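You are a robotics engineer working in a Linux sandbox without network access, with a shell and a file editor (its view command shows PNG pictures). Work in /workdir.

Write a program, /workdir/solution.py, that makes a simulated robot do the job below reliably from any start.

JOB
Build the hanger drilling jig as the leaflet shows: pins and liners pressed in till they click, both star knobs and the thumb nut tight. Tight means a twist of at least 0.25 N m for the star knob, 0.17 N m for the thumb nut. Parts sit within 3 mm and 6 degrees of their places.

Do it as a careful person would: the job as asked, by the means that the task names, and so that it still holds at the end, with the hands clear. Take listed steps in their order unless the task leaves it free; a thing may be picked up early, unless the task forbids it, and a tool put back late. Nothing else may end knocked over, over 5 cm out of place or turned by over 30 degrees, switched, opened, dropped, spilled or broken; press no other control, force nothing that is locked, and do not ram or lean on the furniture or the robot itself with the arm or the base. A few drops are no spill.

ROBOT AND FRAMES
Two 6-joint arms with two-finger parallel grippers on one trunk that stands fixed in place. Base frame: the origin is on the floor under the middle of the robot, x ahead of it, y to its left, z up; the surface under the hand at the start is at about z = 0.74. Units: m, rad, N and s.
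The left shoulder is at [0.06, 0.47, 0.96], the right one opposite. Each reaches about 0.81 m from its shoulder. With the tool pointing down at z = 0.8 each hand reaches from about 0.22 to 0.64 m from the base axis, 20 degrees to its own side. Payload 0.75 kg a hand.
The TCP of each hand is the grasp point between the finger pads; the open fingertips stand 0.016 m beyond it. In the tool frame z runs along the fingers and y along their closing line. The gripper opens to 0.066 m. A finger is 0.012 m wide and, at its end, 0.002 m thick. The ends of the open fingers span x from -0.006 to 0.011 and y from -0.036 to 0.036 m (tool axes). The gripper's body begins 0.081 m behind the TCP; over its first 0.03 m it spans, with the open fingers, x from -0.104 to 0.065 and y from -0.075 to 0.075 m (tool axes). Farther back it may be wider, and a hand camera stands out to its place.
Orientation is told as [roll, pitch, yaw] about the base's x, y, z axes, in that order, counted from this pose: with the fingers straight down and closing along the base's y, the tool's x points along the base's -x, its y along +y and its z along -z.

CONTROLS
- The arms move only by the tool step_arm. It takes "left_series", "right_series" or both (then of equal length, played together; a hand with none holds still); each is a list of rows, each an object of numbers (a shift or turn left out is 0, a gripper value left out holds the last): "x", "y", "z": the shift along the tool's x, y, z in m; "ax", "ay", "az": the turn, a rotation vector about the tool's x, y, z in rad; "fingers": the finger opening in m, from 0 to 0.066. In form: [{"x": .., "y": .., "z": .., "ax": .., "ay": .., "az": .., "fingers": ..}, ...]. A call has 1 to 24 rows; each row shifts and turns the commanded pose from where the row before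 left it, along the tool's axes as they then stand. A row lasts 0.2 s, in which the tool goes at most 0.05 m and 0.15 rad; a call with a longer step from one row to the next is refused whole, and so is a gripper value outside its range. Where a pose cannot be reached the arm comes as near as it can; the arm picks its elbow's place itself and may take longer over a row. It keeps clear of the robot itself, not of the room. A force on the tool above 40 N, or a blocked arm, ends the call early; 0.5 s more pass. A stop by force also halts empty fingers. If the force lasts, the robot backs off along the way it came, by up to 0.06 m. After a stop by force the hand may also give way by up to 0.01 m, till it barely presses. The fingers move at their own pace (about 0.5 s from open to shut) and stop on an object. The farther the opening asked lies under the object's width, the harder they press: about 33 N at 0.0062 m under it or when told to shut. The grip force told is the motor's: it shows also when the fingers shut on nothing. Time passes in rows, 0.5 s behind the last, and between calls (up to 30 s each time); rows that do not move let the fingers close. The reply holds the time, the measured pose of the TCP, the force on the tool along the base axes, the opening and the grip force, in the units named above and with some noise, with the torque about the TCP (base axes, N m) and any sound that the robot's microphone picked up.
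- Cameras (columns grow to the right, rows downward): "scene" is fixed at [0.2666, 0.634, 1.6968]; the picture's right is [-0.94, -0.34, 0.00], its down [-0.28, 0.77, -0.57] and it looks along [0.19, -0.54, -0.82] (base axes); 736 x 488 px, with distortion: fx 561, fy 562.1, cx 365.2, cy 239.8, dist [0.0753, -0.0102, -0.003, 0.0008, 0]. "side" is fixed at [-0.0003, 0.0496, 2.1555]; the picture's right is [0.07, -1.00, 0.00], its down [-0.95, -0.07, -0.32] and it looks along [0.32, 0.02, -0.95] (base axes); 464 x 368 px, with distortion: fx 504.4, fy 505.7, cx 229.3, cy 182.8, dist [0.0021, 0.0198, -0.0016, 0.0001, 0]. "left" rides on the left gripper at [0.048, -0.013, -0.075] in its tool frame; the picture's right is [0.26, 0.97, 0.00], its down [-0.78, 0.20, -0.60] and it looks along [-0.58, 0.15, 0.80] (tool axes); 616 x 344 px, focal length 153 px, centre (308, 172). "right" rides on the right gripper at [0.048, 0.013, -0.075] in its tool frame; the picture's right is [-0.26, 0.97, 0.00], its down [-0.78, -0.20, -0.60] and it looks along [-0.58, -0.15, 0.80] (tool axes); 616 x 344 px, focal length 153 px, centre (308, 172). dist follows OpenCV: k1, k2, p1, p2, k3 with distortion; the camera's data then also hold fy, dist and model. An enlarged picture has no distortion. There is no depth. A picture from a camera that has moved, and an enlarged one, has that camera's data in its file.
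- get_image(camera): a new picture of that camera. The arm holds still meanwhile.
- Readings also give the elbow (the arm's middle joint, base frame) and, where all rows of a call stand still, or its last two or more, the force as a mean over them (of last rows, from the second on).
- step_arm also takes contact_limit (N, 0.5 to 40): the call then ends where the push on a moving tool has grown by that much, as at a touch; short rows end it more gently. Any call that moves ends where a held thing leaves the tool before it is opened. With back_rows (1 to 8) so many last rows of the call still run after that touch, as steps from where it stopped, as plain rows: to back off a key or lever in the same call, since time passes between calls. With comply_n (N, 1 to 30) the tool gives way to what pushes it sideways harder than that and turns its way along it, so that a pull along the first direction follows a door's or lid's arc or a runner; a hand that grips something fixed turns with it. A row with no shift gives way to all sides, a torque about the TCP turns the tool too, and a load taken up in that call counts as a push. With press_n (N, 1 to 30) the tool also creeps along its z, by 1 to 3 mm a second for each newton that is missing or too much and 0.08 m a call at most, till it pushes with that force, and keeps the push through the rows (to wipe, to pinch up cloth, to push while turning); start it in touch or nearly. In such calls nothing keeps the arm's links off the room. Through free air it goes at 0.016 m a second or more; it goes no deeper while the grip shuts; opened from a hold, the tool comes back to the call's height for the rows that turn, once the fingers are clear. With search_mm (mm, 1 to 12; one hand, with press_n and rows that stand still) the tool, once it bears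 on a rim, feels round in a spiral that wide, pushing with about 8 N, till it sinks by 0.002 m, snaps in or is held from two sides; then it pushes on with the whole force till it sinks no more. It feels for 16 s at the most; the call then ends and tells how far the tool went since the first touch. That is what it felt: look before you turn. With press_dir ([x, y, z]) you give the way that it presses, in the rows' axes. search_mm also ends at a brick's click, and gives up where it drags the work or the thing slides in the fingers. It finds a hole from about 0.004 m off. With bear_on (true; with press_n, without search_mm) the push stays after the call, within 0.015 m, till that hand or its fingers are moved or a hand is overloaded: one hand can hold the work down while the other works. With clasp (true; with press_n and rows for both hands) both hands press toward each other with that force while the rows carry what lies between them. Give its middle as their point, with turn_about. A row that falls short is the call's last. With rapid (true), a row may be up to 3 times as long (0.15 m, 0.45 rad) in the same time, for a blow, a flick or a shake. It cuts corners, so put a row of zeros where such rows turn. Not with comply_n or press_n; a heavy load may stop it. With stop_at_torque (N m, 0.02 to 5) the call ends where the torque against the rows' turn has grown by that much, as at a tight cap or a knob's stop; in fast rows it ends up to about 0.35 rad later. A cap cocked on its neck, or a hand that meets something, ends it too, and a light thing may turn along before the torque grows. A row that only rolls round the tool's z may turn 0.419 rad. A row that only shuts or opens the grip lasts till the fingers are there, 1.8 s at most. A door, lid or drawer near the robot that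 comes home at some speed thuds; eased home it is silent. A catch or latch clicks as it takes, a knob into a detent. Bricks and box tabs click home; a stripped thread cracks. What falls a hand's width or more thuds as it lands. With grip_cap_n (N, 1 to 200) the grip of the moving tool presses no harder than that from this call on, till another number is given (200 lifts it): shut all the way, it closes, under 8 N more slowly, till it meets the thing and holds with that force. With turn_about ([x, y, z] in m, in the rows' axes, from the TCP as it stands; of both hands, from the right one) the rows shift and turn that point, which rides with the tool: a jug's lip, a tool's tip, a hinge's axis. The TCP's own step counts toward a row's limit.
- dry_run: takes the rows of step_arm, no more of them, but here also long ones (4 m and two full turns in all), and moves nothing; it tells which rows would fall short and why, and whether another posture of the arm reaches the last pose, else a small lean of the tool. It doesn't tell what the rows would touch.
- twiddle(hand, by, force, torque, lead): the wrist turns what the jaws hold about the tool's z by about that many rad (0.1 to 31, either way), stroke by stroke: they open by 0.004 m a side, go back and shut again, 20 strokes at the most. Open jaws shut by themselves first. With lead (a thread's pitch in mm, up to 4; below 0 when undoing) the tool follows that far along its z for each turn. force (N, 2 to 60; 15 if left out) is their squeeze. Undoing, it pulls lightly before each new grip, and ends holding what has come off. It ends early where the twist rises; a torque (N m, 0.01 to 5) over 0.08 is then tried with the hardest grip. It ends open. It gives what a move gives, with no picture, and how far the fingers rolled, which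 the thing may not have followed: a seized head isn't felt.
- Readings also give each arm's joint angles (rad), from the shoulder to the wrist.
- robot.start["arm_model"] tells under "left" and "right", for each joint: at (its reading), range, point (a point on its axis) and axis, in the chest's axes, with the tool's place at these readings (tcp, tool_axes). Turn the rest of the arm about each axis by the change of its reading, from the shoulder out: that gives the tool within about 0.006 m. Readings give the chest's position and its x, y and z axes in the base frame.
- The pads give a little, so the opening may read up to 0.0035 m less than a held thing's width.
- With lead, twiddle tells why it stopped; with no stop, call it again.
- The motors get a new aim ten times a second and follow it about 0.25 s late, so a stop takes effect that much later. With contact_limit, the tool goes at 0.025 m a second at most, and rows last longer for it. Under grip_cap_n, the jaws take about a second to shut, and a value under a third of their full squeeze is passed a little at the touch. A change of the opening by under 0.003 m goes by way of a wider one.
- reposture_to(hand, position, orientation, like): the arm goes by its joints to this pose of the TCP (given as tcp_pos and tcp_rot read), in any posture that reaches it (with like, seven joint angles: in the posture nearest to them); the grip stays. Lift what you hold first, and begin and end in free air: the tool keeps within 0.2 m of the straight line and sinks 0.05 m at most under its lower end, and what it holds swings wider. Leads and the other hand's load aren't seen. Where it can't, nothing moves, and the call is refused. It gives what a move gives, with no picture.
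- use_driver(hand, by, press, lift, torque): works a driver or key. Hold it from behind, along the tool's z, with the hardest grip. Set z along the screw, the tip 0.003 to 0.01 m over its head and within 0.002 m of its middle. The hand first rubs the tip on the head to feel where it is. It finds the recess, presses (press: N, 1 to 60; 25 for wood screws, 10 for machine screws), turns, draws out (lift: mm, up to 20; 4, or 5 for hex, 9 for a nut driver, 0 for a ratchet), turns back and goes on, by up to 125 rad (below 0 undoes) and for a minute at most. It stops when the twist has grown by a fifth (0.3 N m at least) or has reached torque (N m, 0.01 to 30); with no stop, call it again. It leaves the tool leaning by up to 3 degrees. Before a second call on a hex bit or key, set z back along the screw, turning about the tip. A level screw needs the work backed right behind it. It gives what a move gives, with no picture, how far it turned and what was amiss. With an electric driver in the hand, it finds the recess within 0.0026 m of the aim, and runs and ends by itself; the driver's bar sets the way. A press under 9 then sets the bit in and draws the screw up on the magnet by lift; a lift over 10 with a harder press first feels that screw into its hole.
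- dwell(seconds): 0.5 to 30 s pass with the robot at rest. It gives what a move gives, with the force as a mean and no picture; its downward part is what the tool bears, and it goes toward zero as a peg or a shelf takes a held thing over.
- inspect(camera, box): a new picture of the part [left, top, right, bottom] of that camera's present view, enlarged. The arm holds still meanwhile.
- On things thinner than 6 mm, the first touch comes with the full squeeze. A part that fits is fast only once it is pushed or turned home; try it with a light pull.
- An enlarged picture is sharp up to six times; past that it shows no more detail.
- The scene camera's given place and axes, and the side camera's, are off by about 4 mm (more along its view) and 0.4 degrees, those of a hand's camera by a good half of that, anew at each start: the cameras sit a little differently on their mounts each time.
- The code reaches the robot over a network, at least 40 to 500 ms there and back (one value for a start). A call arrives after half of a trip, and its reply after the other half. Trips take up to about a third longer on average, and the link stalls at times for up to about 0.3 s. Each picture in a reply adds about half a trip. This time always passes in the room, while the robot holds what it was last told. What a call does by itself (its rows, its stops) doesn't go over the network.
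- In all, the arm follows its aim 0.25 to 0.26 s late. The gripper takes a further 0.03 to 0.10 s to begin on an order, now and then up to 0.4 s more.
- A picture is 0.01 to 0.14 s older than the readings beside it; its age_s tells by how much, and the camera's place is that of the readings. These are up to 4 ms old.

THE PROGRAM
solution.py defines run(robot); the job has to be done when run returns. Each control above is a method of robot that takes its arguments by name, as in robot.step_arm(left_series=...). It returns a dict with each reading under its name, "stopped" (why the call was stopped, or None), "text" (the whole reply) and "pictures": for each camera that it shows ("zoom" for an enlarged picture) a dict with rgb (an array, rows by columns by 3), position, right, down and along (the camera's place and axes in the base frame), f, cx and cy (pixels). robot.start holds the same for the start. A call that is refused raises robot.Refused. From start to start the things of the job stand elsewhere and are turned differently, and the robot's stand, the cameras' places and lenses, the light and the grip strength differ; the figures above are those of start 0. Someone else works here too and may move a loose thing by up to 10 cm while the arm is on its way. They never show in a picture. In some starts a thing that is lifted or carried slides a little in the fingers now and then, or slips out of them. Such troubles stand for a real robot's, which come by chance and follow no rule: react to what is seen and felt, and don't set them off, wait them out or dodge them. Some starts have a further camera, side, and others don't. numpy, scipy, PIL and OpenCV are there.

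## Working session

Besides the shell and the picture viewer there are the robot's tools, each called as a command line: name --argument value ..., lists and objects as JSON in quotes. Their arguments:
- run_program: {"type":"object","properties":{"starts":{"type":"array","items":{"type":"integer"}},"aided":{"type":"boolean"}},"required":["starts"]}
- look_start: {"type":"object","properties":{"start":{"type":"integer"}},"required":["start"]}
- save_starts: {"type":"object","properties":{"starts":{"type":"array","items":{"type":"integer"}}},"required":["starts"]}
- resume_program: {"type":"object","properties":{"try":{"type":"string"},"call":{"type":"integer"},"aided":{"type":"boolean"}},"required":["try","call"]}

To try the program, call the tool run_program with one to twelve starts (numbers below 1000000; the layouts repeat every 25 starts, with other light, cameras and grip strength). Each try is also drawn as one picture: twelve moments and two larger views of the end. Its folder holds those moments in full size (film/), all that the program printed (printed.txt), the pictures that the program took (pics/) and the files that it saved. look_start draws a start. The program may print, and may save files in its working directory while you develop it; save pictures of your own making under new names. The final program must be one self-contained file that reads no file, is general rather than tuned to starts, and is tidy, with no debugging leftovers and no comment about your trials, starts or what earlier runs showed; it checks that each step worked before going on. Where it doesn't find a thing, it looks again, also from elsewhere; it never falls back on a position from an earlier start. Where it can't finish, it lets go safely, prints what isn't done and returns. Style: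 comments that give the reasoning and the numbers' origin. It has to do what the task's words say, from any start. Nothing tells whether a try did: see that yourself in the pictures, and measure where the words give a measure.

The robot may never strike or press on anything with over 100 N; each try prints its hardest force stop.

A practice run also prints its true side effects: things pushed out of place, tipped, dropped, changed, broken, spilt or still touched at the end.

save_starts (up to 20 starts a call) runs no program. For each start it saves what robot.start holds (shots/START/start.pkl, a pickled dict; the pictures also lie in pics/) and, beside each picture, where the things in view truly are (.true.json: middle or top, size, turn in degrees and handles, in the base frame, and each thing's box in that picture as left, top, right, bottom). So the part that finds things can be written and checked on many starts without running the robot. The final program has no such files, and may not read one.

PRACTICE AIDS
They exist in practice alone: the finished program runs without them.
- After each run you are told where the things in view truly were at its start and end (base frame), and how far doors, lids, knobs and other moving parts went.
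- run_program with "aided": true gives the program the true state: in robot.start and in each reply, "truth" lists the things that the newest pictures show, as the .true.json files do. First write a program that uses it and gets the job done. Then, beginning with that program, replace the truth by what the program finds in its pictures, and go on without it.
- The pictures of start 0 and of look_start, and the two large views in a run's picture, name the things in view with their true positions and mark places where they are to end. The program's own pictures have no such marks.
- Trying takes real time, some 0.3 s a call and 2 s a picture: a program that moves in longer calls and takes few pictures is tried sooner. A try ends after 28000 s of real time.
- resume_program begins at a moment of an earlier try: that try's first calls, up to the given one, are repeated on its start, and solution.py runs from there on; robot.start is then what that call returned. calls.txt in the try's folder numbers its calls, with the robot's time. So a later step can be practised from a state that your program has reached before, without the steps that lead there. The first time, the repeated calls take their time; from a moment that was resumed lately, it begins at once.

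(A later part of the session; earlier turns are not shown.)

```bash
cd /workdir && cat src/f_room.py src/g_setup.py src/h_plan.py
```

```text
# ---------------------------------------------------------------- keeping clear of things

def loft(sections, step):
    """Points on a body whose cross sections are the rectangles (x0, x1, y0, y1, z), in mm."""
    points = []
    for a, b in zip(sections, sections[1:]):
        for x0, x1, y0, y1, z in np.linspace(a, b, int(abs(a[4] - b[4]) / step) + 2):
            face = grid(np.linspace(x0, x1, int((x1 - x0) / step) + 2), np.linspace(y0, y1, int((y1 - y0) / step) + 2), [z])
            rim = np.ones(face.shape[:3], bool)
            rim[1:-1, 1:-1] = z == sections[0][4]
            points.append(face[rim])
    return np.unique(np.vstack(points), axis=0) * MM


# The hand in the tool's frame, from the task's figures and from pictures: one fingertip, the rest
# of that finger, then the rail, the camera, the bracket opposite it and the wrist.
TIP = loft([(0, 10.5, 0, 2, 15.5), (-6, 13, 1.5, 8, 0), (-12, 18, 3, 14, -16)], 6)
FINGER = loft([(-14, 20, 3, 16, -22), (-27, 29, 6, 28, -52), (-27, 29, 6, 28, -70)], 14)
BODY = np.vstack([loft([(-25, 31, -76, 76, -78), (-25, 31, -76, 76, -110)], 17),
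                  loft([(38, 65, -26, 26, -73), (38, 68, -26, 26, -90), (40, 60, -26, 26, -115)], 17),
                  loft([(-104, -98, -25, 25, -96), (-117, -50, -25, 25, -123)], 19),
                  loft([(-35, 35, -45, 45, -125), (-35, 35, -45, 45, -235)], 40)])
CORNERS = BODY[ConvexHull(BODY).vertices]


def pair(points, opening):
    return np.vstack([(points + [0, opening / 2, 0]) * [1, side, 1] for side in BOTH])


def disc(diameter):
    return cv2.getStructuringElement(cv2.MORPH_ELLIPSE, (int(diameter) | 1,) * 2)


class Relief:
    """How high things stand over the table, in cells of 2 mm."""
    CORNER, CELL, SIZE = np.array([0.1, -0.75]), 2 * MM, (425, 750)

    def __init__(self, heights=None):
        self.heights = np.full(self.SIZE, TABLE, np.float32) if heights is None else heights.copy()
        self.widened = {}

    @classmethod
    def cells(cls, points):
        index = ((points[..., :2] - cls.CORNER) / cls.CELL).astype(int)
        return index[..., 0].clip(0, cls.SIZE[0] - 1), index[..., 1].clip(0, cls.SIZE[1] - 1)

    def add(self, points):
        np.maximum.at(self.heights, self.cells(points), points[:, 2])
        self.widened = {}

    def headroom(self, points, berth):
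        """The least height of the points over anything within berth (mm) of them."""
        if berth not in self.widened:
            self.widened[berth] = cv2.dilate(self.heights, disc(berth))
        return (points[..., 2] - self.widened[berth][self.cells(points)]).min(-1)


def bulk(arm, opening=None):
    """Points on the hand and on what it holds, in the tool's frame."""
    points = [pair(np.vstack([TIP, FINGER]), opening or arm.opening)[::2], BODY]
    if arm.part:
        points.append(apply(arm.held, arm.part.kind.skin[::len(arm.part.kind.skin) // 300 + 1]))
    return np.vstack(points)


def clear_over(T, points, relief, least):
    """T, raised by least or more, till the points are over all things near them."""
    return shift(z=np.clip(8 * MM - relief.headroom(apply(T, points), 16), least, 95 * MM)) @ T


def travel(arm, q, relief):
    """Goes to q by the joints, with a stop or two at which the shoulder is raised if things are in the way.

    The way is kept low, so that a part that slips out does not fall far.
    """
    start, share = arm.q, np.linspace(0, 1, 41)
    T = arm.hand_at(start + share[:, None] * (q - start))
    room, height = relief.headroom(apply(T, bulk(arm)), 16), T[:, 2, 3]
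    wanted = np.minimum(room[0] + 0.2 * share, room[-1] + 0.2 * (1 - share)).clip(None, 25 * MM) - 5 * MM
    # reposture_to takes another way, or none, if the tool would sink 0.05 m under its lower end.
    lift = np.maximum(wanted - room, height[[0, -1]].min() - 0.035 - height).clip(0, 0.15)
    lift = lift / norm(T[:, :2, 3] - shoulder(arm.side)[:2, 3], axis=1)
    stops, raised = (), 0
    if lift.any():
        ways = [(s,) for s in share[4:-1:4]] + [(a, b) for a in (0.02, 0.1, 0.25) for b in (0.75, 0.9, 0.98)]
        needs = [(lift[1:-1] / np.interp(share[1:-1], [0, *w, 1], [0] + [1] * len(w) + [0])).max() for w in ways]
        raised, stops = min(zip(needs, ways), key=lambda way: way[0] + 0.04 * len(way[1]))
    note('travel', arm=arm.name, start=start, q=q, stops=stops, raised=raised, room=room)  #DBG
    for stop in [start + s * (q - start) - [0, raised, 0, 0, 0, 0] for s in stops] + [q]:
        arm.swing(stop, high=True)


# ---------------------------------------------------------------- finding the base and calibrating on it

class Stuck(Exception):
    """The job cannot go on."""


def within_reach(arm, T, span=0.575):
    """T, drawn in towards the shoulder if the wrist would be farther off than span."""
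    wrist = T[:3, 3] - HAND * T[:3, 2] - shoulder(arm.side)[:3, 3]
    inward = max(0, 1 - np.sqrt(max(span ** 2 - wrist[2] ** 2, 0)) / norm(wrist[:2]))
    return shift(*-inward * wrist[:2]) @ T


def bearing(arm, point):
    x, y, _ = point - shoulder(arm.side)[:3, 3]
    return np.arctan2(y, x)


def parked(arm):
    """Out to the side and back, off the table and out of the cameras' way."""
    return backward(arm.side, shift(0.22, 0.55 * arm.side, 1.04) @ leaning(0.45 * arm.side, 0))


def find_base(robot):
    size = np.array(robot.start['pictures']['scene']['rgb'].shape[1::-1])
    whole = enlarge(robot, 'scene', size, np.array([0 * size, size]))
    guesses = [shift(0.5, 0, TABLE) @ turn(Z, yaw * DEG) for yaw in (0, -5, 5)]
    fit = locate([whole], BASE.shape, guesses, spread(20, 20, 2, 0.3, 0.3, 3), 0.35, 5 * MM)
    note('base', view=pack(whole), T=fit.T)  #DBG
    say('base', mmdeg(gap(fit.T, np.eye(4))), fit.score)  #DBG
    return shift(*fit.T[:2, 3], TABLE) @ turn(Z, gap(fit.T, np.eye(4))[5])


# Each sight of the base: the yaw off the arm's bearing and the lean (degrees), and the distance (m).
# They differ widely so that every joint's error shows; the first ones keep well clear of everything.
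SIGHTS = [(0, 25, 0.24), (0, 40, 0.34), (45, 35, 0.22), (70, 10, 0.17), (0, 0, 0.17), (-70, 10, 0.17),
          (-45, 35, 0.2), (0, 36, 0.17)]


def facing(arm, point, yaw, lean, distance):
    """The tool's pose that points at the point from that distance, or from as near to there as the arm gets."""
    return within_reach(arm, pose(point) @ leaning(bearing(arm, point) + yaw * DEG, lean * DEG) @ shift(z=-distance))


def calibrate(arm, base, relief):
    middle = apply(base, np.array([0, 0, 0.02]))
    guesses = [nudge(base, spread(0, 0, z, 0, 0, yaw)) for z in range(-40, 41, 20) for yaw in range(-8, 9, 4)]
    views = []
    for sight in SIGHTS:
        travel(arm, arm.joints(facing(arm, middle, *sight)), relief)
        view = arm.look(middle, 0.14)
        rough = len(arm.sightings) < 3
        fit = locate([view], BASE.shape, guesses if rough else [base], spread(30, 30, 30, 6, 6, 6),
                     0.08 if rough else 0.02, 5 * MM, most=6 if rough else 3)
        if fit.score > 0.5:
            arm.calibrate(view, base, Fit([view], BASE.shape, fit.T, spread(30, 30, 30, 6, 6, 6), reaches=(4,)))
        views.append(view)
    if len(arm.sightings) < 5:
        raise Stuck(f'the {arm.name} hand camera does not see the base')
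    for view in views:
        view.T = arm.hand_at(view.q) @ arm.mount
    say('misfit', '%.2f' % arm.misfit.std(), len(arm.sightings))  #DBG
    return views


# Where the left hand's camera stands to survey the table, and the point on it that it looks at.
# Each point of the table is seen from two sides at least.
STATIONS = [((0.47, 0.22, 1.08), (0.66, 0.22)), ((0.42, 0.20, 1.08), (0.49, 0.20)), ((0.31, 0.22, 1.08), (0.33, 0.22)),
            ((0.24, 0.42, 1.05), (0.39, 0.36)), ((0.30, 0.45, 1.05), (0.61, 0.36))]
BAND = 145  # the fingers leave this many rows free at the top of a hand camera's picture


def survey_from(arm, eye, target, relief):
    """Two pictures side by side, with the target in the middle of the free band."""
    x, y, z = np.r_[target, TABLE] - eye
    tilt = np.arctan2(np.hypot(x, y), -z) + np.arctan2(arm.wide.centre[1] - BAND / 2, arm.wide.f)
    camera = pose(eye) @ leaning(np.arctan2(y, x), tilt) @ turn(Z, np.pi / 2)
    travel(arm, arm.joints(within_reach(arm, camera @ inv(arm.mount))), relief)
    arm.rest()
    return [arm.view(np.array([[left, 0], [left + 250, BAND]])) for left in (70, 296)]


def survey(arm, relief, aside=(0, 0, 0)):
    mirror = np.array([1, arm.side, 1])
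    return [view for eye, target in STATIONS
            for view in survey_from(arm, np.add(eye, aside) * mirror, target * mirror[:2], relief)]


def look_round(arm, point, radius, relief, yaws):
    """Pictures of the point from several sides, with the hand well above anything that may stand unseen."""
    views, leans = [], np.arange(-20, 50, 10)
    for yaw in yaws:
        tools = np.array([facing(arm, np.r_[point[:2], TABLE], yaw, lean, 0.19) for lean in leans])
        cost = posture_cost(arm, tools) + ((leans - 20) / 15) ** 2
        cost[relief.headroom(apply(tools, bulk(arm)), 20) < 25 * MM] = np.inf
        if np.isfinite(cost.min()):
            travel(arm, arm.joints(tools[cost.argmin()]), relief)
            views.append(arm.look(point, radius))
    return views


# ---------------------------------------------------------------- choosing grasps

SLACK = 10 * MM  # how much wider than a part the jaws open round it
HOVER = 45 * MM
CARRY = 12  # the cost of one more carry, which takes time and may go wrong
# For the fingertips, the fingers and the body of the hand: the least height over things, and what
# it costs to pass them closer than so many millimetres.
BERTHS = [(TIP, 0.7 * MM, {2: np.inf, 4: 1.5, 6: 1.5, 10: 0.7}), (FINGER, 3 * MM, {4: np.inf, 8: 5, 14: 2}),
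          (BODY, 4 * MM, {6: np.inf, 12: 5, 20: 2})]
STROKE = 72 * DEG  # a fifth of a turn brings the star knob's next lobe to the pad


@functools.cache
def grasps(kind):
    """The tool's poses in the part's frame, with the width held and what each costs."""
    found = []
    for rank, (height, width, frames) in enumerate(kind.grips):
        hand = np.vstack([pair(np.vstack([TIP, FINGER]), (width + 5) * MM), BODY])
        for frame in frames:
            G = shift(z=height * MM) @ frame @ turn(Y, np.arange(-180, 180, 5) * DEG) @ DOWN @ shift(*-PAD)
            found += [(T, width * MM, rank) for T in G[kind.shape.depth(apply(G, hand)).max(1) < -0.5 * MM]]
    return tuple(map(np.array, zip(*found)))


def beyond(value, soft, hard):
    """A cost that begins at soft, grows to 4 at hard and is endless past it."""
    share = np.maximum((value - soft) / (hard - soft), 0)
    return np.where(share > 1, np.inf, 4 * share ** 2)


def posture_cost(arm, tools):
    """Keeps off the ends of the reach and of the joints, the robot's own body and the wrist's dead point."""
    q = arm.joints(tools)
    bend = q[..., 2] + min(arm.errors[2], 0) - STRAIGHT
    # Found with dry_run: the robot keeps its hand 0.085 m off a box that ends at x = 0.1 and z = 0.78.
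    body = norm((apply(forward(arm.side, q), CORNERS)[..., [X, Z]] - [0.1, 0.78]).clip(0), axis=-1).min(-1)
    return (beyond(-body, -0.11, -0.092) + beyond(bend, 0.65, 0.25) + beyond(q[..., 2], 2.3, 2.62) + beyond(np.abs(q[..., 4]), 0.45, 0.15)
            + beyond(q[..., 4], 0, -0.6) + 2 * (q[..., 4] < 0) + beyond(q[..., 4], 1.8, 2.1) + beyond(q[..., 1], 0.97, 1.2)
            + beyond(np.abs(q[..., 3]), 1.3, 2.4) + beyond(np.abs(q[..., 5]), 1.7, 2.85))


def hand_cost(arm, tools, widths, relief, rise, turning=0):
    """What it costs to have the open hand at each pose, to come down by rise and to turn about the part."""
    lean = np.arccos(-tools[:, 2, 2].clip(-1, 1))
    cost = (lean / (30 * DEG)) ** 2 + (tools[:, 2, 1] / 0.07) ** 2
    cost += np.maximum(posture_cost(arm, tools), posture_cost(arm, shift(z=rise) @ tools) - 1)
    for angle in (0, turning / 2, turning) if turning else (0,):
        ok = np.flatnonzero(np.isfinite(cost))
        T = tools[ok]
        if angle:
            pads = apply(T, PAD[None])[:, 0]
            T = turn(Z, -angle) @ T
            T[:, :3, 3] += pads - apply(T, PAD[None])[:, 0]
            cost[ok] += posture_cost(arm, T) / 2
        T = T.astype(np.float32)
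        sideways = (T[:, None, :3, 1] * (widths[ok, None, None] + SLACK) / 2).astype(np.float32)
        for points, margin, prices in BERTHS:
            if points is BODY:
                at = apply(T, np.float32(points))
            else:
                at = np.hstack([apply(T, np.float32(points * [1, s, 1])) + s * sideways for s in BOTH])
            for berth, price in prices.items():
                cost[ok[relief.headroom(at, berth) < margin]] += price
    return cost


def grasp_costs(arms, kind, T, relief, rise=HOVER, turning=0, fine=True):
    """For each arm and grasp of a part at T: the least cost, and the tool's pose that has it."""
    G, widths, ranks = grasps(kind)
    costs, tools = np.full((len(arms), len(G)), np.inf), np.zeros((len(arms), len(G), 4, 4))
    ways = T @ (kind.fine_twins if fine else kind.twins)[:, None] @ G
    # The jaws must be about level, and the fingers must point down by 15 degrees or more.
    usable = (np.abs(ways[..., 2, 1]) < 0.14) & (ways[..., 2, 2] < -0.25)
    ways, g = ways[usable], np.nonzero(usable)[1]
    for a, arm in enumerate(arms):
        cost = hand_cost(arm, ways, widths[g], relief, rise, turning) + ranks[g] * 0.7
        order = np.argsort(-cost)
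        costs[a, g[order]], tools[a, g[order]] = cost[order], ways[order]
    return costs, tools


def placing_costs(arms, kind, goal, depth, relief):
    """Putting in is the finer work, so its costs count double."""
    return 2 * grasp_costs(arms, kind, goal, relief, depth + 8 * MM, STROKE * (kind in SCREWED))[0]


def free_poses(kind, rests, relief, spots):
    """Poses in which the part could be laid down at these spots; other than upright, only at the first few."""
    poses = [shift(*spot) @ T for spot in spots for T in postures(kind, rests[:1])]
    poses = np.array(poses + [shift(*spot) @ T for spot in spots[:5] for T in postures(kind, rests[1:])[::2]])
    outline = apply(poses, kind.shape.points[::len(kind.shape.points) // 150 + 1])
    outline[..., 2] = TABLE
    return poses[relief.headroom(outline, 12) > -MM]


class Move:
    """One carry: this arm takes the part at the tool's pose, and brings it to the target."""

    def __init__(self, cost, arm, tool, width, target, last):
        self.cost, self.arm, self.tool, self.width, self.target, self.last = cost, arm, tool, width, target, last


def plan(arms, part, goal, relief, spots, handicap):
    """The first move of the cheapest way to bring the part to the goal (a pose and a depth), or None.

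    If no single grasp serves both ends, the part is laid down on the way, up to three times: to
    hand it to the other arm, to turn it round or to stand it up. With no goal it is just laid aside.
    """
    kind = part.kind
    first, tools = grasp_costs(arms, kind, part.T, relief)
    first, last = first + handicap, placing_costs(arms, kind, *goal, relief) if goal else np.zeros(1)
    total, targets = (first + (last if goal else np.inf))[None], (goal[0] if goal else part.T)[None]
    if total.min() > first.min() + last.min() + CARRY:
        upright = (part.T @ kind.twins)[:, 2, 2].max() > 0.9
        stops = free_poses(kind, kind.rests[:1] if upright else kind.rests, relief, spots)
        stops = stops[norm(stops[:, :2, 3] - part.T[:2, 3], axis=1) > 0.04 * (not goal)]
        between = np.reshape([grasp_costs(arms, kind, T, relief, fine=False)[0] for T in stops], (-1, *first.shape)) + CARRY / 2
        rest = np.full(len(stops), np.inf) if goal else CARRY * (stops[:, 2, 2] < 0.9)
        for _ in range(3 if goal else 0):
            onward = np.minimum(last, (between + rest[:, None, None]).min(0, initial=np.inf))
            rest = (between + onward).min((1, 2), initial=np.inf)
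        total, targets = np.vstack([total, first + between + rest[:, None, None]]), np.vstack([targets, stops])
    k, a, g = np.unravel_index(total.argmin(), total.shape)
    if np.isfinite(total[k, a, g]):
        return Move(total[k, a, g], arms[a], tools[a, g], grasps(kind)[1][g], targets[k], k == 0)
```

```bash
cd /workdir && cat src/i_fit.py src/j_find.py
```

```text
# ---------------------------------------------------------------- putting the held part in

def next_guess(misses):
    """Where a hole most likely is, given the offsets at which the part has stood on its rim.

    It is mostly within 1 mm of where it is thought to be, and takes the part from about 1.2 mm off.
    """
    steps = np.arange(-4, 4.1, 0.25) * MM
    offsets = grid(steps, steps)
    belief = sum(share * np.exp(-(offsets ** 2).sum(-1) / (2 * sigma ** 2)) / sigma ** 2
                 for share, sigma in ((0.7, 0.9 * MM), (0.3, 2 * MM)))
    for miss in misses:
        belief *= 1 - 0.7 * np.exp(-(norm(offsets - miss, axis=-1) / (1.3 * MM)) ** 4)
    return offsets.reshape(-1, 2)[gaussian_filter(belief, 3).argmax()]


def enter(arm, goal, depth, misses):
    """Pecks at the hole or the stud till the part goes on; tells whether it did.

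    The arm is too soft to slide a part along a rim, so it lifts between tries.
    """
    for _ in range(4):
        guess = shift(*next_guess(misses)) @ goal
        arm.glide(arm.tool(guess, depth + 3 * MM), 6 * MM)
        arm.settle(arm.tool(guess, depth + 3 * MM), MM, 3)
        above = arm.off(goal)
        arm.glide(arm.tool(guess, depth - 8 * MM), 2.4 * MM)
        show(arm, goal, 'peck %s from %s' % (next_guess(misses) / MM, above[:3] / MM))  #DBG
        if arm.off(goal)[2] < depth - 4 * MM:
            return True
        if len(misses) < 6: truly(arm, arm.part.kind, goal, 1)  #DBG
        misses += [above[:2], (above + arm.off(goal))[:2] / 2]
    return False


def jiggle(arm, goal, strength):
    """Bears down lightly while pushing and twisting the part to and fro: once in its pocket, it stays."""
    aims = []
    for a in np.linspace(0, 2 * np.pi, 17)[1:]:
        q = arm.joints(arm.tool(nudge(goal, spread(0, 0, 0, 0, 0, 1.5 * strength * np.sin(3 * a)))), arm.q)
        aims.append(arm.aim(q, 0 * q, (3 * strength * np.sin(2 * a), 1.5 * strength * np.sin(a), -4)))
    arm.play(arm.rows(aims))
    show(arm, goal, 'jiggled')  #DBG


def press(arm, tool, forces):
    """Pushes down towards the tool's pose with each force (N) in turn, till the part clicks."""
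    q = arm.joints(tool, arm.q)
    heading = q - arm.joints(shift(z=10 * MM) @ tool, q)
    for force in forces:
        if not arm.clicked:
            arm.play(arm.rows([arm.aim(q, heading, (0, 0, -force))] * 2))
            say('    F%d' % force, mmdeg(gap(arm.hand, tool)), 'F', arm.force, 'M', arm.torque * 10)  #DBG


def drive_home(arm, goal, strength):
    """Brings a part that has entered down to its seat; tells whether it may be let go."""
    kind = arm.part.kind
    arm.lower(arm.tool(goal, -1.5 * MM))
    show(arm, goal, 'down')  #DBG
    if kind in PRESSED:
        # The catch gives at 12 to 15 N; at about 18 N the part would slide in the pads.
        if arm.off(goal)[2] < 7 * MM:
            press(arm, arm.tool(goal), (9, 13, 16))
        return arm.off(goal)[2] < 7 * MM
    # The pockets of the risers and the keeper are 2.6 mm deep: too little to tell by the readings.
    if kind in (RISER, KEEPER) and arm.off(goal)[2] < 6 * MM or kind is STRIP and arm.off(goal)[2] > MM:
        jiggle(arm, goal, strength)
    if arm.off(goal)[2] > 2 * MM:
        jiggle(arm, goal, 1.4 * strength)
    return arm.off(goal)[2] < 3.5 * MM


TAMPING = {PIN: 3 * MM, LINER: 18 * MM}  # the fingertips stand on a pin's middle, and on both sides of a liner's bore


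def tamping(arm, part, relief):
    """The least cost of standing the fingertips on a pin or a liner, and the tool's pose for it."""
    top = apply(part.T, 2 * part.kind.middle)
    tools = np.array([pose(top) @ leaning(yaw * DEG, lean * DEG) @ shift(-10.5 * MM * (lean > 0), 0, -16 * MM)
                      for yaw in range(0, 360, 15) for lean in range(-40, 50, 5)])
    cost = hand_cost(arm, shift(z=-4 * MM) @ tools, np.full(len(tools), TAMPING[part.kind] - SLACK), relief, 30 * MM)
    return cost.min(), tools[cost.argmin()]


def tamp(arm, kind, tool):
    """Pushes a pin or a liner that stands in its hole home with the fingertips."""
    arm.play([{'fingers': TAMPING[kind]}] + arm.rows(arm.line(shift(z=3 * MM) @ tool, 8 * MM)))
    arm.settle(shift(z=3 * MM) @ tool)
    arm.glide(shift(z=-2 * MM) @ tool, 2 * MM)
    press(arm, shift(z=-4 * MM) @ tool, (9, 14, 19, 24))
    arm.play(arm.rows([arm.aim(arm.q, 0 * arm.q)] * 2 + arm.line(shift(z=40 * MM) @ tool, 12 * MM)))


WRIST_FRICTION = 0.16  # N m; turning a free part reads 0.08 to 0.2


def about(T, point, angle):
    """T turned about the upright through the point; an array of angles gives an array of poses."""
    return pose(point) @ turn(Z, angle) @ pose(-point) @ T


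def turning_room(arm, kind, tool, point, relief):
    """The least and the greatest angle by which the open hand can turn about the upright through the point."""
    angles = np.arange(-8, 9) * STROKE / 4
    fine = hand_cost(arm, about(tool, point, angles), np.full(17, kind.grips[0][1] * MM + 3 * MM), relief, 0) < 14
    return [sign * STROKE / 4 * np.argmin(np.r_[side, False]) for sign, side in ((-1, fine[7::-1]), (1, fine[9:]))]


def arc(arm, tool, point, angle, step, push=(0, 0, 0)):
    """Rows that swing the hand round the upright through the point, to that angle from the tool's pose."""
    now = gap(arm.hand, tool)[5]
    # The last rows are shorter, or the arm would overshoot upwards by a centimetre.
    shares = np.cumsum([1] * int(abs(angle - now) / step) + [0.65, 0.35])
    angles = now + (angle - now) * shares / shares[-1]
    return arm.rows(arm.aims(about(tool, point, angles), arm.q, push), rapid=step > 0.15)


def start_thread(arm, goal, depth, room):
    """Sets the part on its stud and turns it; a light pull tells whether the thread has taken it."""
    arm.glide(arm.tool(goal, depth + 3 * MM), 6 * MM)
    arm.settle(arm.tool(goal, depth + 3 * MM), 0.8 * MM, 4)
    arm.glide(arm.tool(goal, depth - 2 * MM), 2 * MM)
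    show(arm, goal, 'set')  #DBG
    arm.play(arc(arm, arm.tool(goal, depth), goal[:3, 3], room[0], 0.13, (0, 0, -2)))
    show(arm, goal, 'turned')  #DBG
    low = arm.hand
    arm.glide(shift(z=5 * MM) @ low, 2 * MM)
    show(arm, goal, 'pulled')  #DBG
    return arm.hand[2, 3] - low[2, 3] < 2 * MM


def twist(arm, tool, point, end, wanted):
    """Turns on by 4 degrees at a time and reads the twist at rest; gives the most that was read."""
    most = 0
    for angle in np.arange(gap(arm.hand, tool)[5], end - 10 * DEG, -4 * DEG)[1:9]:
        arm.play(arm.rows(arm.aims(about(tool, point, np.array([angle + 2 * DEG, angle])), arm.q)))
        most = max(most, arm.torque[2] - WRIST_FRICTION)
        say('    twist', mmdeg(gap(arm.hand, about(tool, point, angle))), 'M', arm.torque * 10, 'w %.1f' % (arm.opening / MM))  #DBG
        if most > wanted:
            break
    return most


def run_down(arm, kind, tool, point, rise, room):
    """Screws down a part that is still rise over its seat; tells whether it ended tight.

    tool is the grip on the seated part. The base is too far off for the fingers to stand upright
    over the studs, so instead of twiddling, the whole hand swings round the stud, leaning.
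    """
    pitch, tight, squeeze = SCREWED[kind]
    width, (end, start) = kind.grips[0][1] * MM, room
    tool = shift(*(point - apply(tool, PAD))[:2]) @ tool
    trim, angle = 0, gap(arm.hand, tool)[5]
    while rise > -3 * pitch:
        grip = shift(z=max(rise, 0) + trim) @ tool
        # Fast strokes would stop late, so they end well before the seat and grip lightly.
        fast = rise > pitch * (1 + min(start - end, 3 * STROKE) / (2 * np.pi))
        # Going back by whole tenths of a turn, the pads meet a lobe and a hollow of the star knob
        # again. Anywhere else their squeeze alone would twist it by up to 0.6 N m.
        begin = angle + min(start - angle + 5 * DEG, (3 if fast else 2) * STROKE + DEG) // (STROKE / 2) * STROKE / 2
        arm.play([{'fingers': width + 13 * MM}] + arc(arm, grip, point, begin, 0.4)
                 + [{'fingers': width - squeeze if fast else 0.0}], rapid=True)
        say('    back', mmdeg(gap(arm.hand, about(grip, point, begin))), 'F', arm.force, 'M', arm.torque * 10, 'w %.1f' % (arm.opening / MM), 'trim %.1f' % (trim / MM))  #DBG
        if abs(arm.opening - width) > 4 * MM:
            return False
        sunk = grip[2, 3] - arm.hand[2, 3]
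        arm.play(arc(arm, grip, point, end, 0.4 if fast else 0.12), rapid=bool(fast), stop_at_torque=tight)
        say('    fore', mmdeg(gap(arm.hand, about(grip, point, gap(arm.hand, tool)[5]))), 'F', arm.force, 'M', arm.torque * 10, 'w %.1f' % (arm.opening / MM), 'turned %d rise %.1f' % ((begin - gap(arm.hand, tool)[5]) / DEG, rise / MM))  #DBG
        trim = np.clip((trim + sunk) / 2, -4 * MM, 6 * MM)
        if arm.stopped and fast and kind is KNOB:
            return False
        # A stop also comes of a push from the side, and the hand falls back after it: the twist has to be measured.
        if arm.stopped or not fast and arm.torque[2] > WRIST_FRICTION + tight / 2:
            if fast:
                arm.grip(0)
            most = twist(arm, grip, point, end, 1.6 * tight)
            truly(arm, kind, tool, 1)  #DBG
            if most > 1.2 * tight:
                return True
        angle = gap(arm.hand, tool)[5]
        rise -= pitch * max(begin - angle, STROKE / 4) / (2 * np.pi)
    return False


# ---------------------------------------------------------------- finding things on the table

# Colours as the logarithms of red over green and of blue over green, less those of the table.
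# Measured so, they are the same in any light and camera to about 0.03.
PALETTE = {'table': (0, 0), 'grey': (0.05, 0.08), 'wood': (0.26, -0.26), 'yellow': (0.3, -0.6),
           'red': (0.7, 0), 'blue': (-0.15, 0.3)}
UNSEEN = len(PALETTE)


def tones(view):
    red, green, blue = cv2.split(np.log(cv2.GaussianBlur(view.rgb.astype(np.float32), (0, 0), 1) + 6))
    return np.dstack([red - green, blue - green])


def table_tone(views):
    """The commonest colour of the table's plane in one camera's views."""
    points = grid(np.arange(0.3, 0.65, 0.005), np.arange(-0.45, 0.45, 0.005), [TABLE]).reshape(-1, 3)
    samples = np.vstack([tones(v)[tuple(v.pixel(points[v.sees(points)]).astype(int).T[::-1])] for v in views])
    bins = np.arange(-1, 1, 0.005)
    counts = gaussian_filter(np.histogram2d(*samples.T, bins)[0], 3)
    return bins[np.array(np.unravel_index(counts.argmax(), counts.shape))]


def paint(view, tone):
    """Gives each pixel its nearest colour of the palette; UNSEEN on the fingers and towards the horizon."""
    labels = norm(tones(view)[:, :, None] - np.float32(tone + [*PALETTE.values()]), axis=-1).argmin(-1)
    pixels = grid(*(np.linspace(3, size - 4, size // 4) for size in view.size))
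    rays = np.dstack([(pixels - view.centre) / view.f, np.ones(pixels.shape[:2])]) @ view.T[:3, :3].T
    rays /= norm(rays, axis=-1, keepdims=True)
    seen = view.sees(view.T[:3, 3] + 0.3 * rays) & (rays[..., 2] < -0.4)
    view.colours = cv2.medianBlur(np.uint8(np.where(cv2.resize(np.uint8(seen.T), view.size), labels, UNSEEN)), 7)
    return view


class Volume:
    """A grid over the table that tells, for each point, in how many views it shows each colour."""
    CORNER, STEP, SIZE = np.array([0.17, -0.63, TABLE]), 3 * MM, (224, 420, 50)

    def __init__(self, views):
        self.floor = self.CORNER + self.STEP * grid(*map(np.arange, self.SIZE[:2]), [0])[:, :, 0]
        self.counts = np.zeros((UNSEEN, *self.SIZE), np.uint8)
        for view in views:
            # Each level of the grid is a plane, which a homography maps into the picture.
            camera = np.array([[view.f, 0, view.centre[0]], [0, view.f, view.centre[1]], [0, 0, 1]]) @ view.T[:3, :3].T
            levels = [camera @ np.c_[[0, 1, 0], [1, 0, 0], (self.CORNER - view.T[:3, 3]) / self.STEP + [0, 0, k]]
                      for k in range(self.SIZE[2])]
            seen = [cv2.warpPerspective(view.colours, H, self.SIZE[1::-1], None, cv2.INTER_NEAREST | cv2.WARP_INVERSE_MAP,
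                                        cv2.BORDER_CONSTANT, UNSEEN) for H in levels]
            self.counts += np.stack(seen, -1) == np.arange(UNSEEN, dtype=np.uint8)[:, None, None, None]
        self.total = np.maximum(self.counts.sum(0, np.uint8), 1)

    def share(self, colour, roots, points):
        """The mean share of views that show the colour at these points, counted from each root."""
        strides = [self.SIZE[1] * self.SIZE[2], self.SIZE[2], 1]
        index = np.add.outer(*(np.rint(p / self.STEP).astype(int) @ strides for p in (roots - self.CORNER, points)))
        return (self.counts[[*PALETTE].index(colour)].take(index, mode='clip') / self.total.take(index, mode='clip')).mean(1)

    def strange(self, relief, size):
        """Where no view shows the table, nor does the relief explain that, over a patch of that size."""
        hidden = (self.counts[0, :, :, 0] == 0) & (relief.headroom(self.floor[:, :, None], 4) > -MM)
        return cv2.morphologyEx(np.uint8(hidden), cv2.MORPH_OPEN, disc(size / self.STEP)) > 0

    def roots(self, kind, relief, raised):
        """Where a part may stand: on the table, or also on and in the things of the relief."""
        x, y, _ = np.moveaxis(self.floor, -1, 0)
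        larger = cv2.dilate(np.uint8(self.strange(relief, 2 * kind.radius + 8 * MM)), disc(7))
        points = self.floor[(x > 0.235) & (x < 0.775) & (np.abs(y) < 0.56) & (larger == 0)]
        if not raised:
            return points[relief.headroom(points[:, None], 2) > -MM]
        low, high = ((extreme(relief.heights, disc(9))[relief.cells(points)] - TABLE) / self.STEP
                     for extreme in (cv2.erode, cv2.dilate))
        return np.vstack([points[(low < k + 0.6) & (high > k - 0.6)] + [0, 0, k * self.STEP] for k in range(36)])

    def table(self):
        """The cells that are the table's: those seen as such, and all that lie behind them."""
        seen = cv2.morphologyEx(np.uint8(2 * self.counts[0, :, :, 0] > self.total[:, :, 0]), cv2.MORPH_OPEN, disc(7))
        _, patches, sizes, _ = cv2.connectedComponentsWithStats(seen)
        hull = cv2.convexHull(cv2.findNonZero(np.uint8(patches == 1 + sizes[1:, cv2.CC_STAT_AREA].argmax())))
        return np.maximum.accumulate(cv2.fillConvexPoly(0 * seen, hull, 1), 0) > 0

    def clutter(self, relief):
        """The relief of the things that do not belong to the job.

        Such a thing ends below the first level through which the table is seen. No view looks over
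        the leaflets, but they lean back at 60 degrees from their feet.
        """
        # Tall things hide some of the table round them from all views.
        strange = self.strange(relief, 20 * MM) & self.table() & (relief.headroom(self.floor[:, :, None], 36) > -30 * MM)
        rows = np.arange(self.SIZE[0])[:, None]
        behind = rows - np.maximum.accumulate(np.where(strange, 0, rows), 0)
        free = self.counts[0] > 0
        heights = np.minimum(np.where(free.any(-1), free.argmax(-1) * self.STEP, 0.3), 20 * MM + 1.75 * behind * self.STEP)
        tops = (self.floor + heights[..., None] * [0, 0, 1])[strange]
        clutter = Relief()
        clutter.add(np.vstack([tops + offset for offset in level_shifts(MM, 2 * MM)]))
        return clutter


def best_views(views, point, most):
    """Those that see the point largest and most from above."""
    def worth(view):
        uv, ray = view.pixel(point), view.T[:3, 3] - point
        seen = (uv > 8).all() and (uv < view.size - 8).all() and view.colours[int(uv[1]), int(uv[0])] != UNSEEN
        return seen * view.f * ray[2] / (ray @ ray)
    return [view for view in sorted(views, key=worth)[-most:] if worth(view)]


def postures(kind, rests):
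    """The poses at the origin that a part can have in these rests, 15 degrees or 10 mm apart."""
    found = []
    for rest in rests:
        period = 360 if abs(rest[2, 2]) < 0.99 else 360 / (kind.ways or 360)
        found += [turn(Z, yaw * DEG) @ rest for yaw in np.arange(0, period, min(15, 0.6 / kind.radius))]
    return found


# The search goes from the easy and the common to the rare: the kinds, their rests, and whether on
# top of other things. What has been found is a floor and a screen for what comes later.
LARGE = [PLATE, STRIP, RISER]
STAGES = [(LARGE, 'upright', False), ([kind for kind in KINDS if kind not in LARGE], 'upright', False),
          (KINDS, 'lying', False), (KINDS, 'upright', True), (KINDS, 'lying', True), (KINDS, 'leaning', True)]


def candidates(views, volume, kind, rest, raised, relief, around):
    """Fits of the kind wherever its colour shows; on the bare table, only where it also stands out."""
    roots, starts = volume.roots(kind, relief, raised), []
    for T in postures(kind, {'upright': kind.rests[:1], 'lying': kind.rests[1:], 'leaning': kind.leans}[rest]):
        # Only the top shows a steel part's colour: its sides mirror the table.
        core = apply(T, kind.core)
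        core = core[np.argsort(core[:, 2], kind='stable')[-len(core) // 4:]]
        at = roots[volume.share(kind.colour, roots, core[::len(core) // 4]) > 0.3]
        inside = volume.share(kind.colour, at, core)
        at, inside = at[inside > 0.45], inside[inside > 0.45]
        if not raised:
            ring = core + 18 * MM * core * [1, 1, 0] / (norm(core[:, :2], axis=1, keepdims=True) + 1e-9)
            at = at[inside - volume.share(kind.colour, at, ring) > 0.25]
        while len(at):
            # The outline changes little within a few centimetres.
            near = norm(at - at[0] - [15 * MM, 0, 0], axis=1) < 40 * MM
            middle, shifts, at = at[near].mean(0), at[near] - at[near].mean(0), at[~near]
            scores = sweep(best_views(views, middle + core.mean(0), 4), kind.shape, shift(*middle) @ T, shifts, volume.STEP)
            starts += [(scores[k], shift(*middle + shifts[k]) @ T) for k in peaks(scores, shifts, 15 * MM, 2)]
    sigma = spread(3, 3, 3, 6, 6, 8) if rest == 'leaning' else spread(3, 3, 2, 2, 2, 8) if raised else spread(3, 3, 0.3, 0.5, 0.5, 8)
    found, tried = [], []
    for _, T in sorted(starts, key=lambda start: -start[0]):
        middle = apply(T, kind.middle)
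        if len(tried) < (90 if raised else 12) and sum(norm(middle - other) < 15 * MM for other in tried) < 3:
            tried.append(middle)
            fit = Fit(best_views(views, middle, 6), kind.shape, T, sigma, around(middle), (8, 4))
            found.append((fit.score, Part(kind, fit.T)))
    return found


def close_fit(views, kind, guesses, sigma, others):
    """The best fit of the kind to close-ups, with its score. At such a scale the views disagree by some
    pixels, so each is scored on its own."""
    T = locate(views, kind.shape, guesses, sigma, 8 * MM, 2 * MM, others).T
    fits = [Fit([view], kind.shape, T, spread(1, 1, 0.5, 0.5, 0.5, 2), others, (8, 4)) for view in views]
    return np.average([fit.score for fit in fits], weights=[fit.count + 1e-9 for fit in fits]), Part(kind, T)


def overlap(part, other):
    """Whether two things cannot both be there."""
    return any((b.kind.shape.depth(apply(inv(b.T) @ a.T, a.kind.core)) > 0).mean() > 0.12 for a, b in ((part, other), (other, part)))
```

```bash
cd /workdir && sed -n 1,290p src/k_job.py
```

```text
# ---------------------------------------------------------------- keeping track of the things

def seated(kind, off):
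    """Whether a part with this offset is down in its place. The shallow pockets are 2.6 mm deep."""
    return off[2] < (1.7 if kind in (RISER, KEEPER) else 3) * MM and norm(off[3:5]) < 4 * DEG


class Bench:
    """The arms, and what they know of the things on the table."""

    def __init__(self, robot):
        self.robot, self.arms = robot, [Arm(robot, name) for name in ('left', 'right')]
        self.out = None  # the arm that is over the table
        self.fixtures, self.parts, self.step = [], [], STEPS[0]
        self.overview, self.explained, self.clutter = None, Relief(), Relief()

    def set_up(self):
        for arm in self.arms:
            arm.swing(parked(arm))
        base = Part(BASE, find_base(self.robot))
        self.fixtures.append(base)
        self.explained.add(base.skin)
        views = []
        for arm in self.arms:
            self.use(arm)
            near, far = calibrate(arm, base.T, self.relief()), survey(arm, self.relief())
            arm.tone = table_tone(far)
            views += [paint(view, arm.tone) for view in near + far]
            note('survey', arm=arm.name, errors=arm.errors, base=base.T, views=[pack(v) for v in far], cal=[pack(v) for v in near])  #DBG
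        self.take_stock(views)
        self.find()

    def take_stock(self, views):
        self.overview = Volume(views)
        self.clutter = self.overview.clutter(self.explained)
        racks = candidates(views, self.overview, RACK, 'upright', False, self.standing(), self.around)
        score, rack = max(racks, key=lambda found: found[0], default=(0, None))
        if score > 0.5:
            self.admit(rack)
        self.search(views, self.overview, 0.65)

    def use(self, arm):
        """Only one arm is over the table at a time."""
        if self.out not in (None, arm):
            travel(self.out, parked(self.out), self.relief())
        self.out = arm

    # -- what stands where

    def standing(self, *but):
        relief = Relief()
        for thing in self.fixtures + self.parts:
            if thing not in but and not thing.lost and all(arm.part is not thing for arm in self.arms):
                relief.add(thing.skin)
        return relief

    def relief(self, *but):
        return Relief(np.maximum(self.standing(*but).heights, self.clutter.heights))

    def around(self, point, *but):
        """The shapes that may block the sight of something at the point."""
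        return [(p.kind.shape, p.T) for p in self.fixtures + self.parts
                if p not in but and not p.lost and norm(p.middle - point) < p.kind.radius + 0.12]

    def loose(self, kind=None):
        return [p for p in self.parts if not p.place and not p.lost and kind in (None, p.kind)]

    def holder(self, place):
        return next(p for p in self.fixtures + self.parts if p.kind is place.holder)

    def goal(self, place):
        holder = self.holder(place)
        if holder.kind is BASE or holder.place:
            return holder.T @ place.T
        return self.goal(next(other for other in PLACES if other.kind is holder.kind)) @ place.T

    def spots(self, relief):
        """Roomy spots on the table, mostly where both arms reach well."""
        floor = self.overview.floor
        free = self.overview.table() & (relief.heights[relief.cells(floor)] < TABLE + MM)
        room = cv2.distanceTransform(np.uint8(free), cv2.DIST_L2, 3).ravel() * Volume.STEP
        points = floor.reshape(-1, 3)
        worth = (np.minimum(room, 0.05) + 0.03 - 0.15 * norm(points - [0.37, 0, TABLE], axis=1)) * (room > 0.025)
        return points[peaks(worth, points, 50 * MM, 16)]

    # -- finding the parts

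    def missing(self, kind):
        return sum(place.kind is kind for place in PLACES) - sum(part.kind is kind for part in self.parts)

    def vacant(self, part):
        return not any(overlap(part, other) for other in self.fixtures + self.parts)

    def admit(self, thing):
        sunk = TABLE - apply(thing.T, thing.kind.shape.points)[:, 2].min()
        thing.T = shift(z=sunk * (sunk > -1.5 * MM)) @ thing.T
        (self.parts if thing.kind in KINDS else self.fixtures).append(thing)
        self.explained.add(thing.skin)
        self.clutter = self.overview.clutter(self.explained)
        note('admit', kind=thing.kind.name, T=thing.T)  #DBG
        # One that has gone astray on its way in may well have come to its place.
        for place in self.step:
            if place.kind is thing.kind and all(part.place is not place for part in self.parts):
                off = min((gap(thing.T @ twin, self.goal(place)) for twin in thing.kind.twins), key=lambda off: norm(off[3:]))
                if norm(off[:2]) > 2.5 * MM or norm(off[3:5]) > 10 * DEG:
                    continue
                if thing.kind in (*PRESSED, *SCREWED):
                    thing.place = place if off[2] < place.depth + (1.5 if thing.kind in SCREWED else -3) * MM else None
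                elif seated(thing.kind, off) and (abs(off[5]) < 4 * DEG or not thing.kind.ways):
                    thing.T, thing.place, thing.home = nudge(self.goal(place), off * [1, 1, 0, 0, 0, 1]), place, True

    def look_round(self, point, radius, yaws=(-60, 0, 60)):
        """Pictures from the arm that is out if the point is not far over on the other side."""
        arm = max(self.arms, key=lambda arm: arm.side * point[1] + 0.1 * (arm is self.out))
        self.use(arm)
        return [paint(view, arm.tone) for view in look_round(arm, point, radius, self.relief(), yaws)]

    def identify(self, suspect):
        """Looks closely at what was taken for a part; gives the missing part that fits there, if one does."""
        middle, floor = suspect.middle, suspect.skin[:, 2].min()
        views, others = self.look_round(middle, suspect.kind.radius + 25 * MM), self.around(middle)
        if not views:
            return None
        free, level = spread(3, 3, 2, 4, 4, 8), spread(3, 3, 0.3, 0.5, 0.5, 8)
        foot, sigma = (shift(*middle[:2], TABLE), level) if floor < TABLE + 2 * MM else (shift(*middle[:2], floor), free)
        # A free fit scores a little better than it deserves.
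        leans = [foot @ T for T in postures(suspect.kind, suspect.kind.leans)]
        rivals = [close_fit(views, suspect.kind, guesses, free, others) for guesses in ([suspect.T], leans)]
        rivals = [(score - 0.05, part) for score, part in rivals]
        rivals += [close_fit(views, kind, [foot @ T for T in postures(kind, [rest])], sigma, others)
                   for kind in KINDS if self.missing(kind) and kind.colour == suspect.kind.colour for rest in kind.rests]
        score, part = max((rival for rival in rivals if self.vacant(rival[1])), key=lambda rival: rival[0], default=(0, None))
        note('identify', kind=suspect.kind.name, T=suspect.T, views=[pack(v) for v in views], rivals=[(s, p.kind.name, p.T) for s, p in rivals])  #DBG
        say('identify', suspect.kind.name[-6:], np.rint(middle * 1e3), *['%s %.1f:%.2f' % (p.kind.name[-6:], p.T[2, 2], s) for s, p in sorted(rivals[2:] + [r for r in rivals[:2] if r[0] >= score], key=lambda r: -r[0])[:2]])  #DBG
        return part if score > 0.5 else None

    def search(self, views, volume, sure=1):
        """Adds the missing parts that these views show. Only one that stands plainly on the table and
        scores over sure is taken without a close look; a liner and the thumb nut are too alike for that."""
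        doubtful, checked = [], []

        def sift(found, least, sure):
            for score, part in sorted(found, key=lambda found: -found[0]):
                if (score > least and self.missing(part.kind) and self.vacant(part) and len(checked) < 25
                        and all(norm(part.middle - other) > 10 * MM for other in checked)):
                    if score < sure or part.kind in (LINER, NUT):
                        checked.append(part.middle)
                        part = self.identify(part)
                    if part:
                        self.admit(part)

        for kinds, rest, raised in STAGES:
            if not any(map(self.missing, kinds)):
                continue
            for view in views if raised else []:
                view.explain([(thing.kind.shape, thing.T) for thing in self.fixtures + self.parts])
            standing = self.standing()
            found = [each for kind in kinds if self.missing(kind)
                     for each in candidates(views, volume, kind, rest, raised, standing, self.around)]
            # True parts score 0.55 and more; the other things on the table now and then as much.
            sift(found, 0.55, sure if rest == 'upright' and not raised else 1)
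            doubtful += found
        sift(doubtful, 0.45, 1)

    def find(self):
        """Looks for the parts that are lost or missing: round where they were, then over the whole table."""
        lost = [part for part in self.parts if part.lost]
        self.parts = [part for part in self.parts if not part.lost]
        for part in lost:
            views = self.look_round(part.middle, part.kind.radius + 0.11, (-70, -25, 25, 70))
            note('local', views=[pack(v) for v in views], kind=part.kind.name, T=part.T)  #DBG
            self.search(views, Volume(views))
        for aside in ((0, 0, 0), (0.03, -0.08, -0.02)):
            if any(map(self.missing, KINDS)):
                views = []
                for arm in sorted(self.arms, key=lambda arm: arm is not self.out):
                    self.use(arm)
                    views += [paint(view, arm.tone) for view in survey(arm, self.relief(), aside)]
                note('resurvey', views=[pack(v) for v in views])  #DBG
                self.search(views, Volume(views))
        if names := [kind.name for kind in KINDS if self.missing(kind)]:
            raise Stuck('not found: ' + ', '.join(names))


# ---------------------------------------------------------------- the job

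MOST_TRIES = 14


class Job(Bench):
    def __init__(self, robot):
        super().__init__(robot)
        self.mishaps, self.dice = 0, np.random.default_rng(0)

    def sight_goal(self, view, place, part, T):
        """Where the place is by this picture, which shows the part at T."""
        holder = self.holder(place)
        others = self.around(T[:3, 3], holder, part) + [(part.kind.shape, T)]
        fit = Fit([view], holder.kind.shape, holder.T, spread(0.7, 0.7, 0.7, 0.15, 0.15, 0.25), others, (8, 4))
        say('  holder', mmdeg(gap(fit.T @ place.T, holder.T @ place.T)), '%.2f' % fit.score, fit.count)  #DBG
        return (fit.T if fit.score > 0.5 else holder.T) @ place.T

    # -- carrying

    def close_in(self, arm, tool, opening):
        """Lines the open fingers up just over the part, and lowers them round it."""
        above = clear_over(tool, bulk(arm, opening), self.relief(), 10 * MM)
        arm.play([{'fingers': opening}] + arm.rows(arm.line(above, 12 * MM)))
        arm.settle(above, 2 * MM)
        if not arm.lower(shift(z=MM) @ tool):
            raise Mishap('the fingers came down on something')
        arm.settle(tool, 1.5 * MM)

    def pick(self, part, move):
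        """Takes the part, unless a close look shows it too far from where the move was planned for."""
        arm, kind = move.arm, part.kind
        self.use(arm)
        opening = min(move.width + SLACK, FULL_OPENING)
        travel(arm, arm.joints(clear_over(move.tool, bulk(arm, opening), self.relief(), 35 * MM)), self.relief())
        view = arm.look(part.middle, kind.radius + 15 * MM)
        fit = locate([view], kind.shape, [part.T], spread(5, 5, 0.4, 0.15, 0.15, 5), 12 * MM, 2 * MM, self.around(part.middle, part))
        say('pick', kind.name, arm.name, 'lean', round(np.arcsin(-move.tool[2, 0]) / DEG), 'q', arm.q, 'seen', mmdeg(gap(fit.T, part.T)), '%.2f' % fit.score)  #DBG
        note('pick', kind=kind.name, view=pack(view), T=fit.T, was=part.T)  #DBG
        if fit.score < 0.4:
            part.lost = True
            raise Mishap(f'the {kind.name} is not where it was')
        tool, part.T = fit.T @ inv(part.T) @ move.tool, fit.T
        if not np.isfinite(hand_cost(arm, (shift(z=MM) @ tool)[None], np.array([move.width - 2 * MM]), self.relief(part), HOVER)[0]):
            return False
        self.close_in(arm, tool, opening)
        arm.grip(0)
        say('  gripped', round(arm.opening / MM, 1), arm.reply[arm.name + '_grip_force'], 'off', mmdeg(gap(arm.hand, tool)))  #DBG
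        # The pads give up to 3.5 mm.
        if not -4.5 * MM < arm.opening - move.width < 3 * MM:
            part.lost = True
            arm.grip(opening)
            raise Mishap(f'the fingers missed the {kind.name}')
        # The fingers centre the part between them; along them it stays where it was.
        x, _, z = (inv(arm.hand) @ tool)[:3, 3]
        arm.part, arm.held = part, shift(x, 0, z) @ inv(tool) @ part.T
        arm.glide(clear_over(arm.hand, bulk(arm), self.relief(), 30 * MM), 15 * MM)
        return True

    def look_at_held(self, arm):
        """Finds out how the part sits in the fingers by now.

        One picture tells little about distance, so a slide is believed only if it fits clearly better.
        """
        kind = arm.part.kind
        view = arm.look(apply(arm.hand @ arm.held, kind.middle), max(kind.radius, 40 * MM))
        hand = arm.hand_at(view.q)
        was, axes = hand @ arm.held, hand[:3, [0, 2, 1]]
        fit = Fit([view], kind.shape, was, spread(0.8, 0.7, 0.5, 0.7, 1, 1.2), axes=axes)
        swivels = [hand @ pose(PAD) @ turn(Y, a * DEG) @ pose(-PAD) @ arm.held for a in range(-24, 25, 6)]
        slid = locate([view], kind.shape, swivels, spread(3, 3, 0.7, 1.5, 2, 5), 10 * MM, 1.25 * MM, most=4, axes=axes)
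        say('  held', mmdeg(gap(inv(hand) @ fit.T, arm.held)), '%.2f' % fit.score, fit.count, 'or', mmdeg(gap(inv(hand) @ slid.T, arm.held)), '%.2f' % slid.score, 'opening', round(arm.opening / MM, 1))  #DBG
        note('held', kind=kind.name, view=pack(view), T=fit.T, slid=slid.T, was=was)  #DBG
        arm.held = inv(hand) @ (slid if slid.score > max(fit.score + 0.06, 0.45) else fit).T
        return view

    def bring(self, arm, target, height, turning=0):
        """Carries the part over the target, turned the way that suits the arm best, and looks at it there."""
        kind, relief = arm.part.kind, self.relief()
        twins = kind.fine_twins
        # It does no harm if the fingertips land a little before the part does.
        costs = lambda twins: hand_cost(arm, shift(z=3 * MM) @ target @ twins @ inv(arm.held), np.full(len(twins), arm.opening), relief, height, turning)
        cost = costs(twins)
        for _ in range(3):
            say('  place cost %.1f' % cost.min())  #DBG
            if not np.isfinite(cost.min()):
                break
            best = cost.argmin()
            travel(arm, arm.joints(arm.tool(target @ twins[best], height)), relief)
            view = self.look_at_held(arm)
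            cost = costs(twins)
            if cost[best] < cost.min() + 3:
                return twins[best], view
        raise Mishap(f'the {kind.name} sits badly in the fingers')

    def let_go(self, arm, width=0):
        """Takes the push off, opens the fingers and rises clear."""
        opening = min(max(arm.opening, width) + 1.5 * MM + SLACK, FULL_OPENING)
        above = clear_over(arm.hand, bulk(arm, opening), self.relief(), 35 * MM)
        arm.play(arm.rows([arm.aim(arm.q, 0 * arm.q)] * 2) + [{'fingers': float(opening)}] + arm.rows(arm.line(above, 15 * MM)))

    def lay_down(self, arm, target):
        target = target @ self.bring(arm, target, 10 * MM)[0]
        arm.glide(arm.tool(target, -MM), 5 * MM)
```

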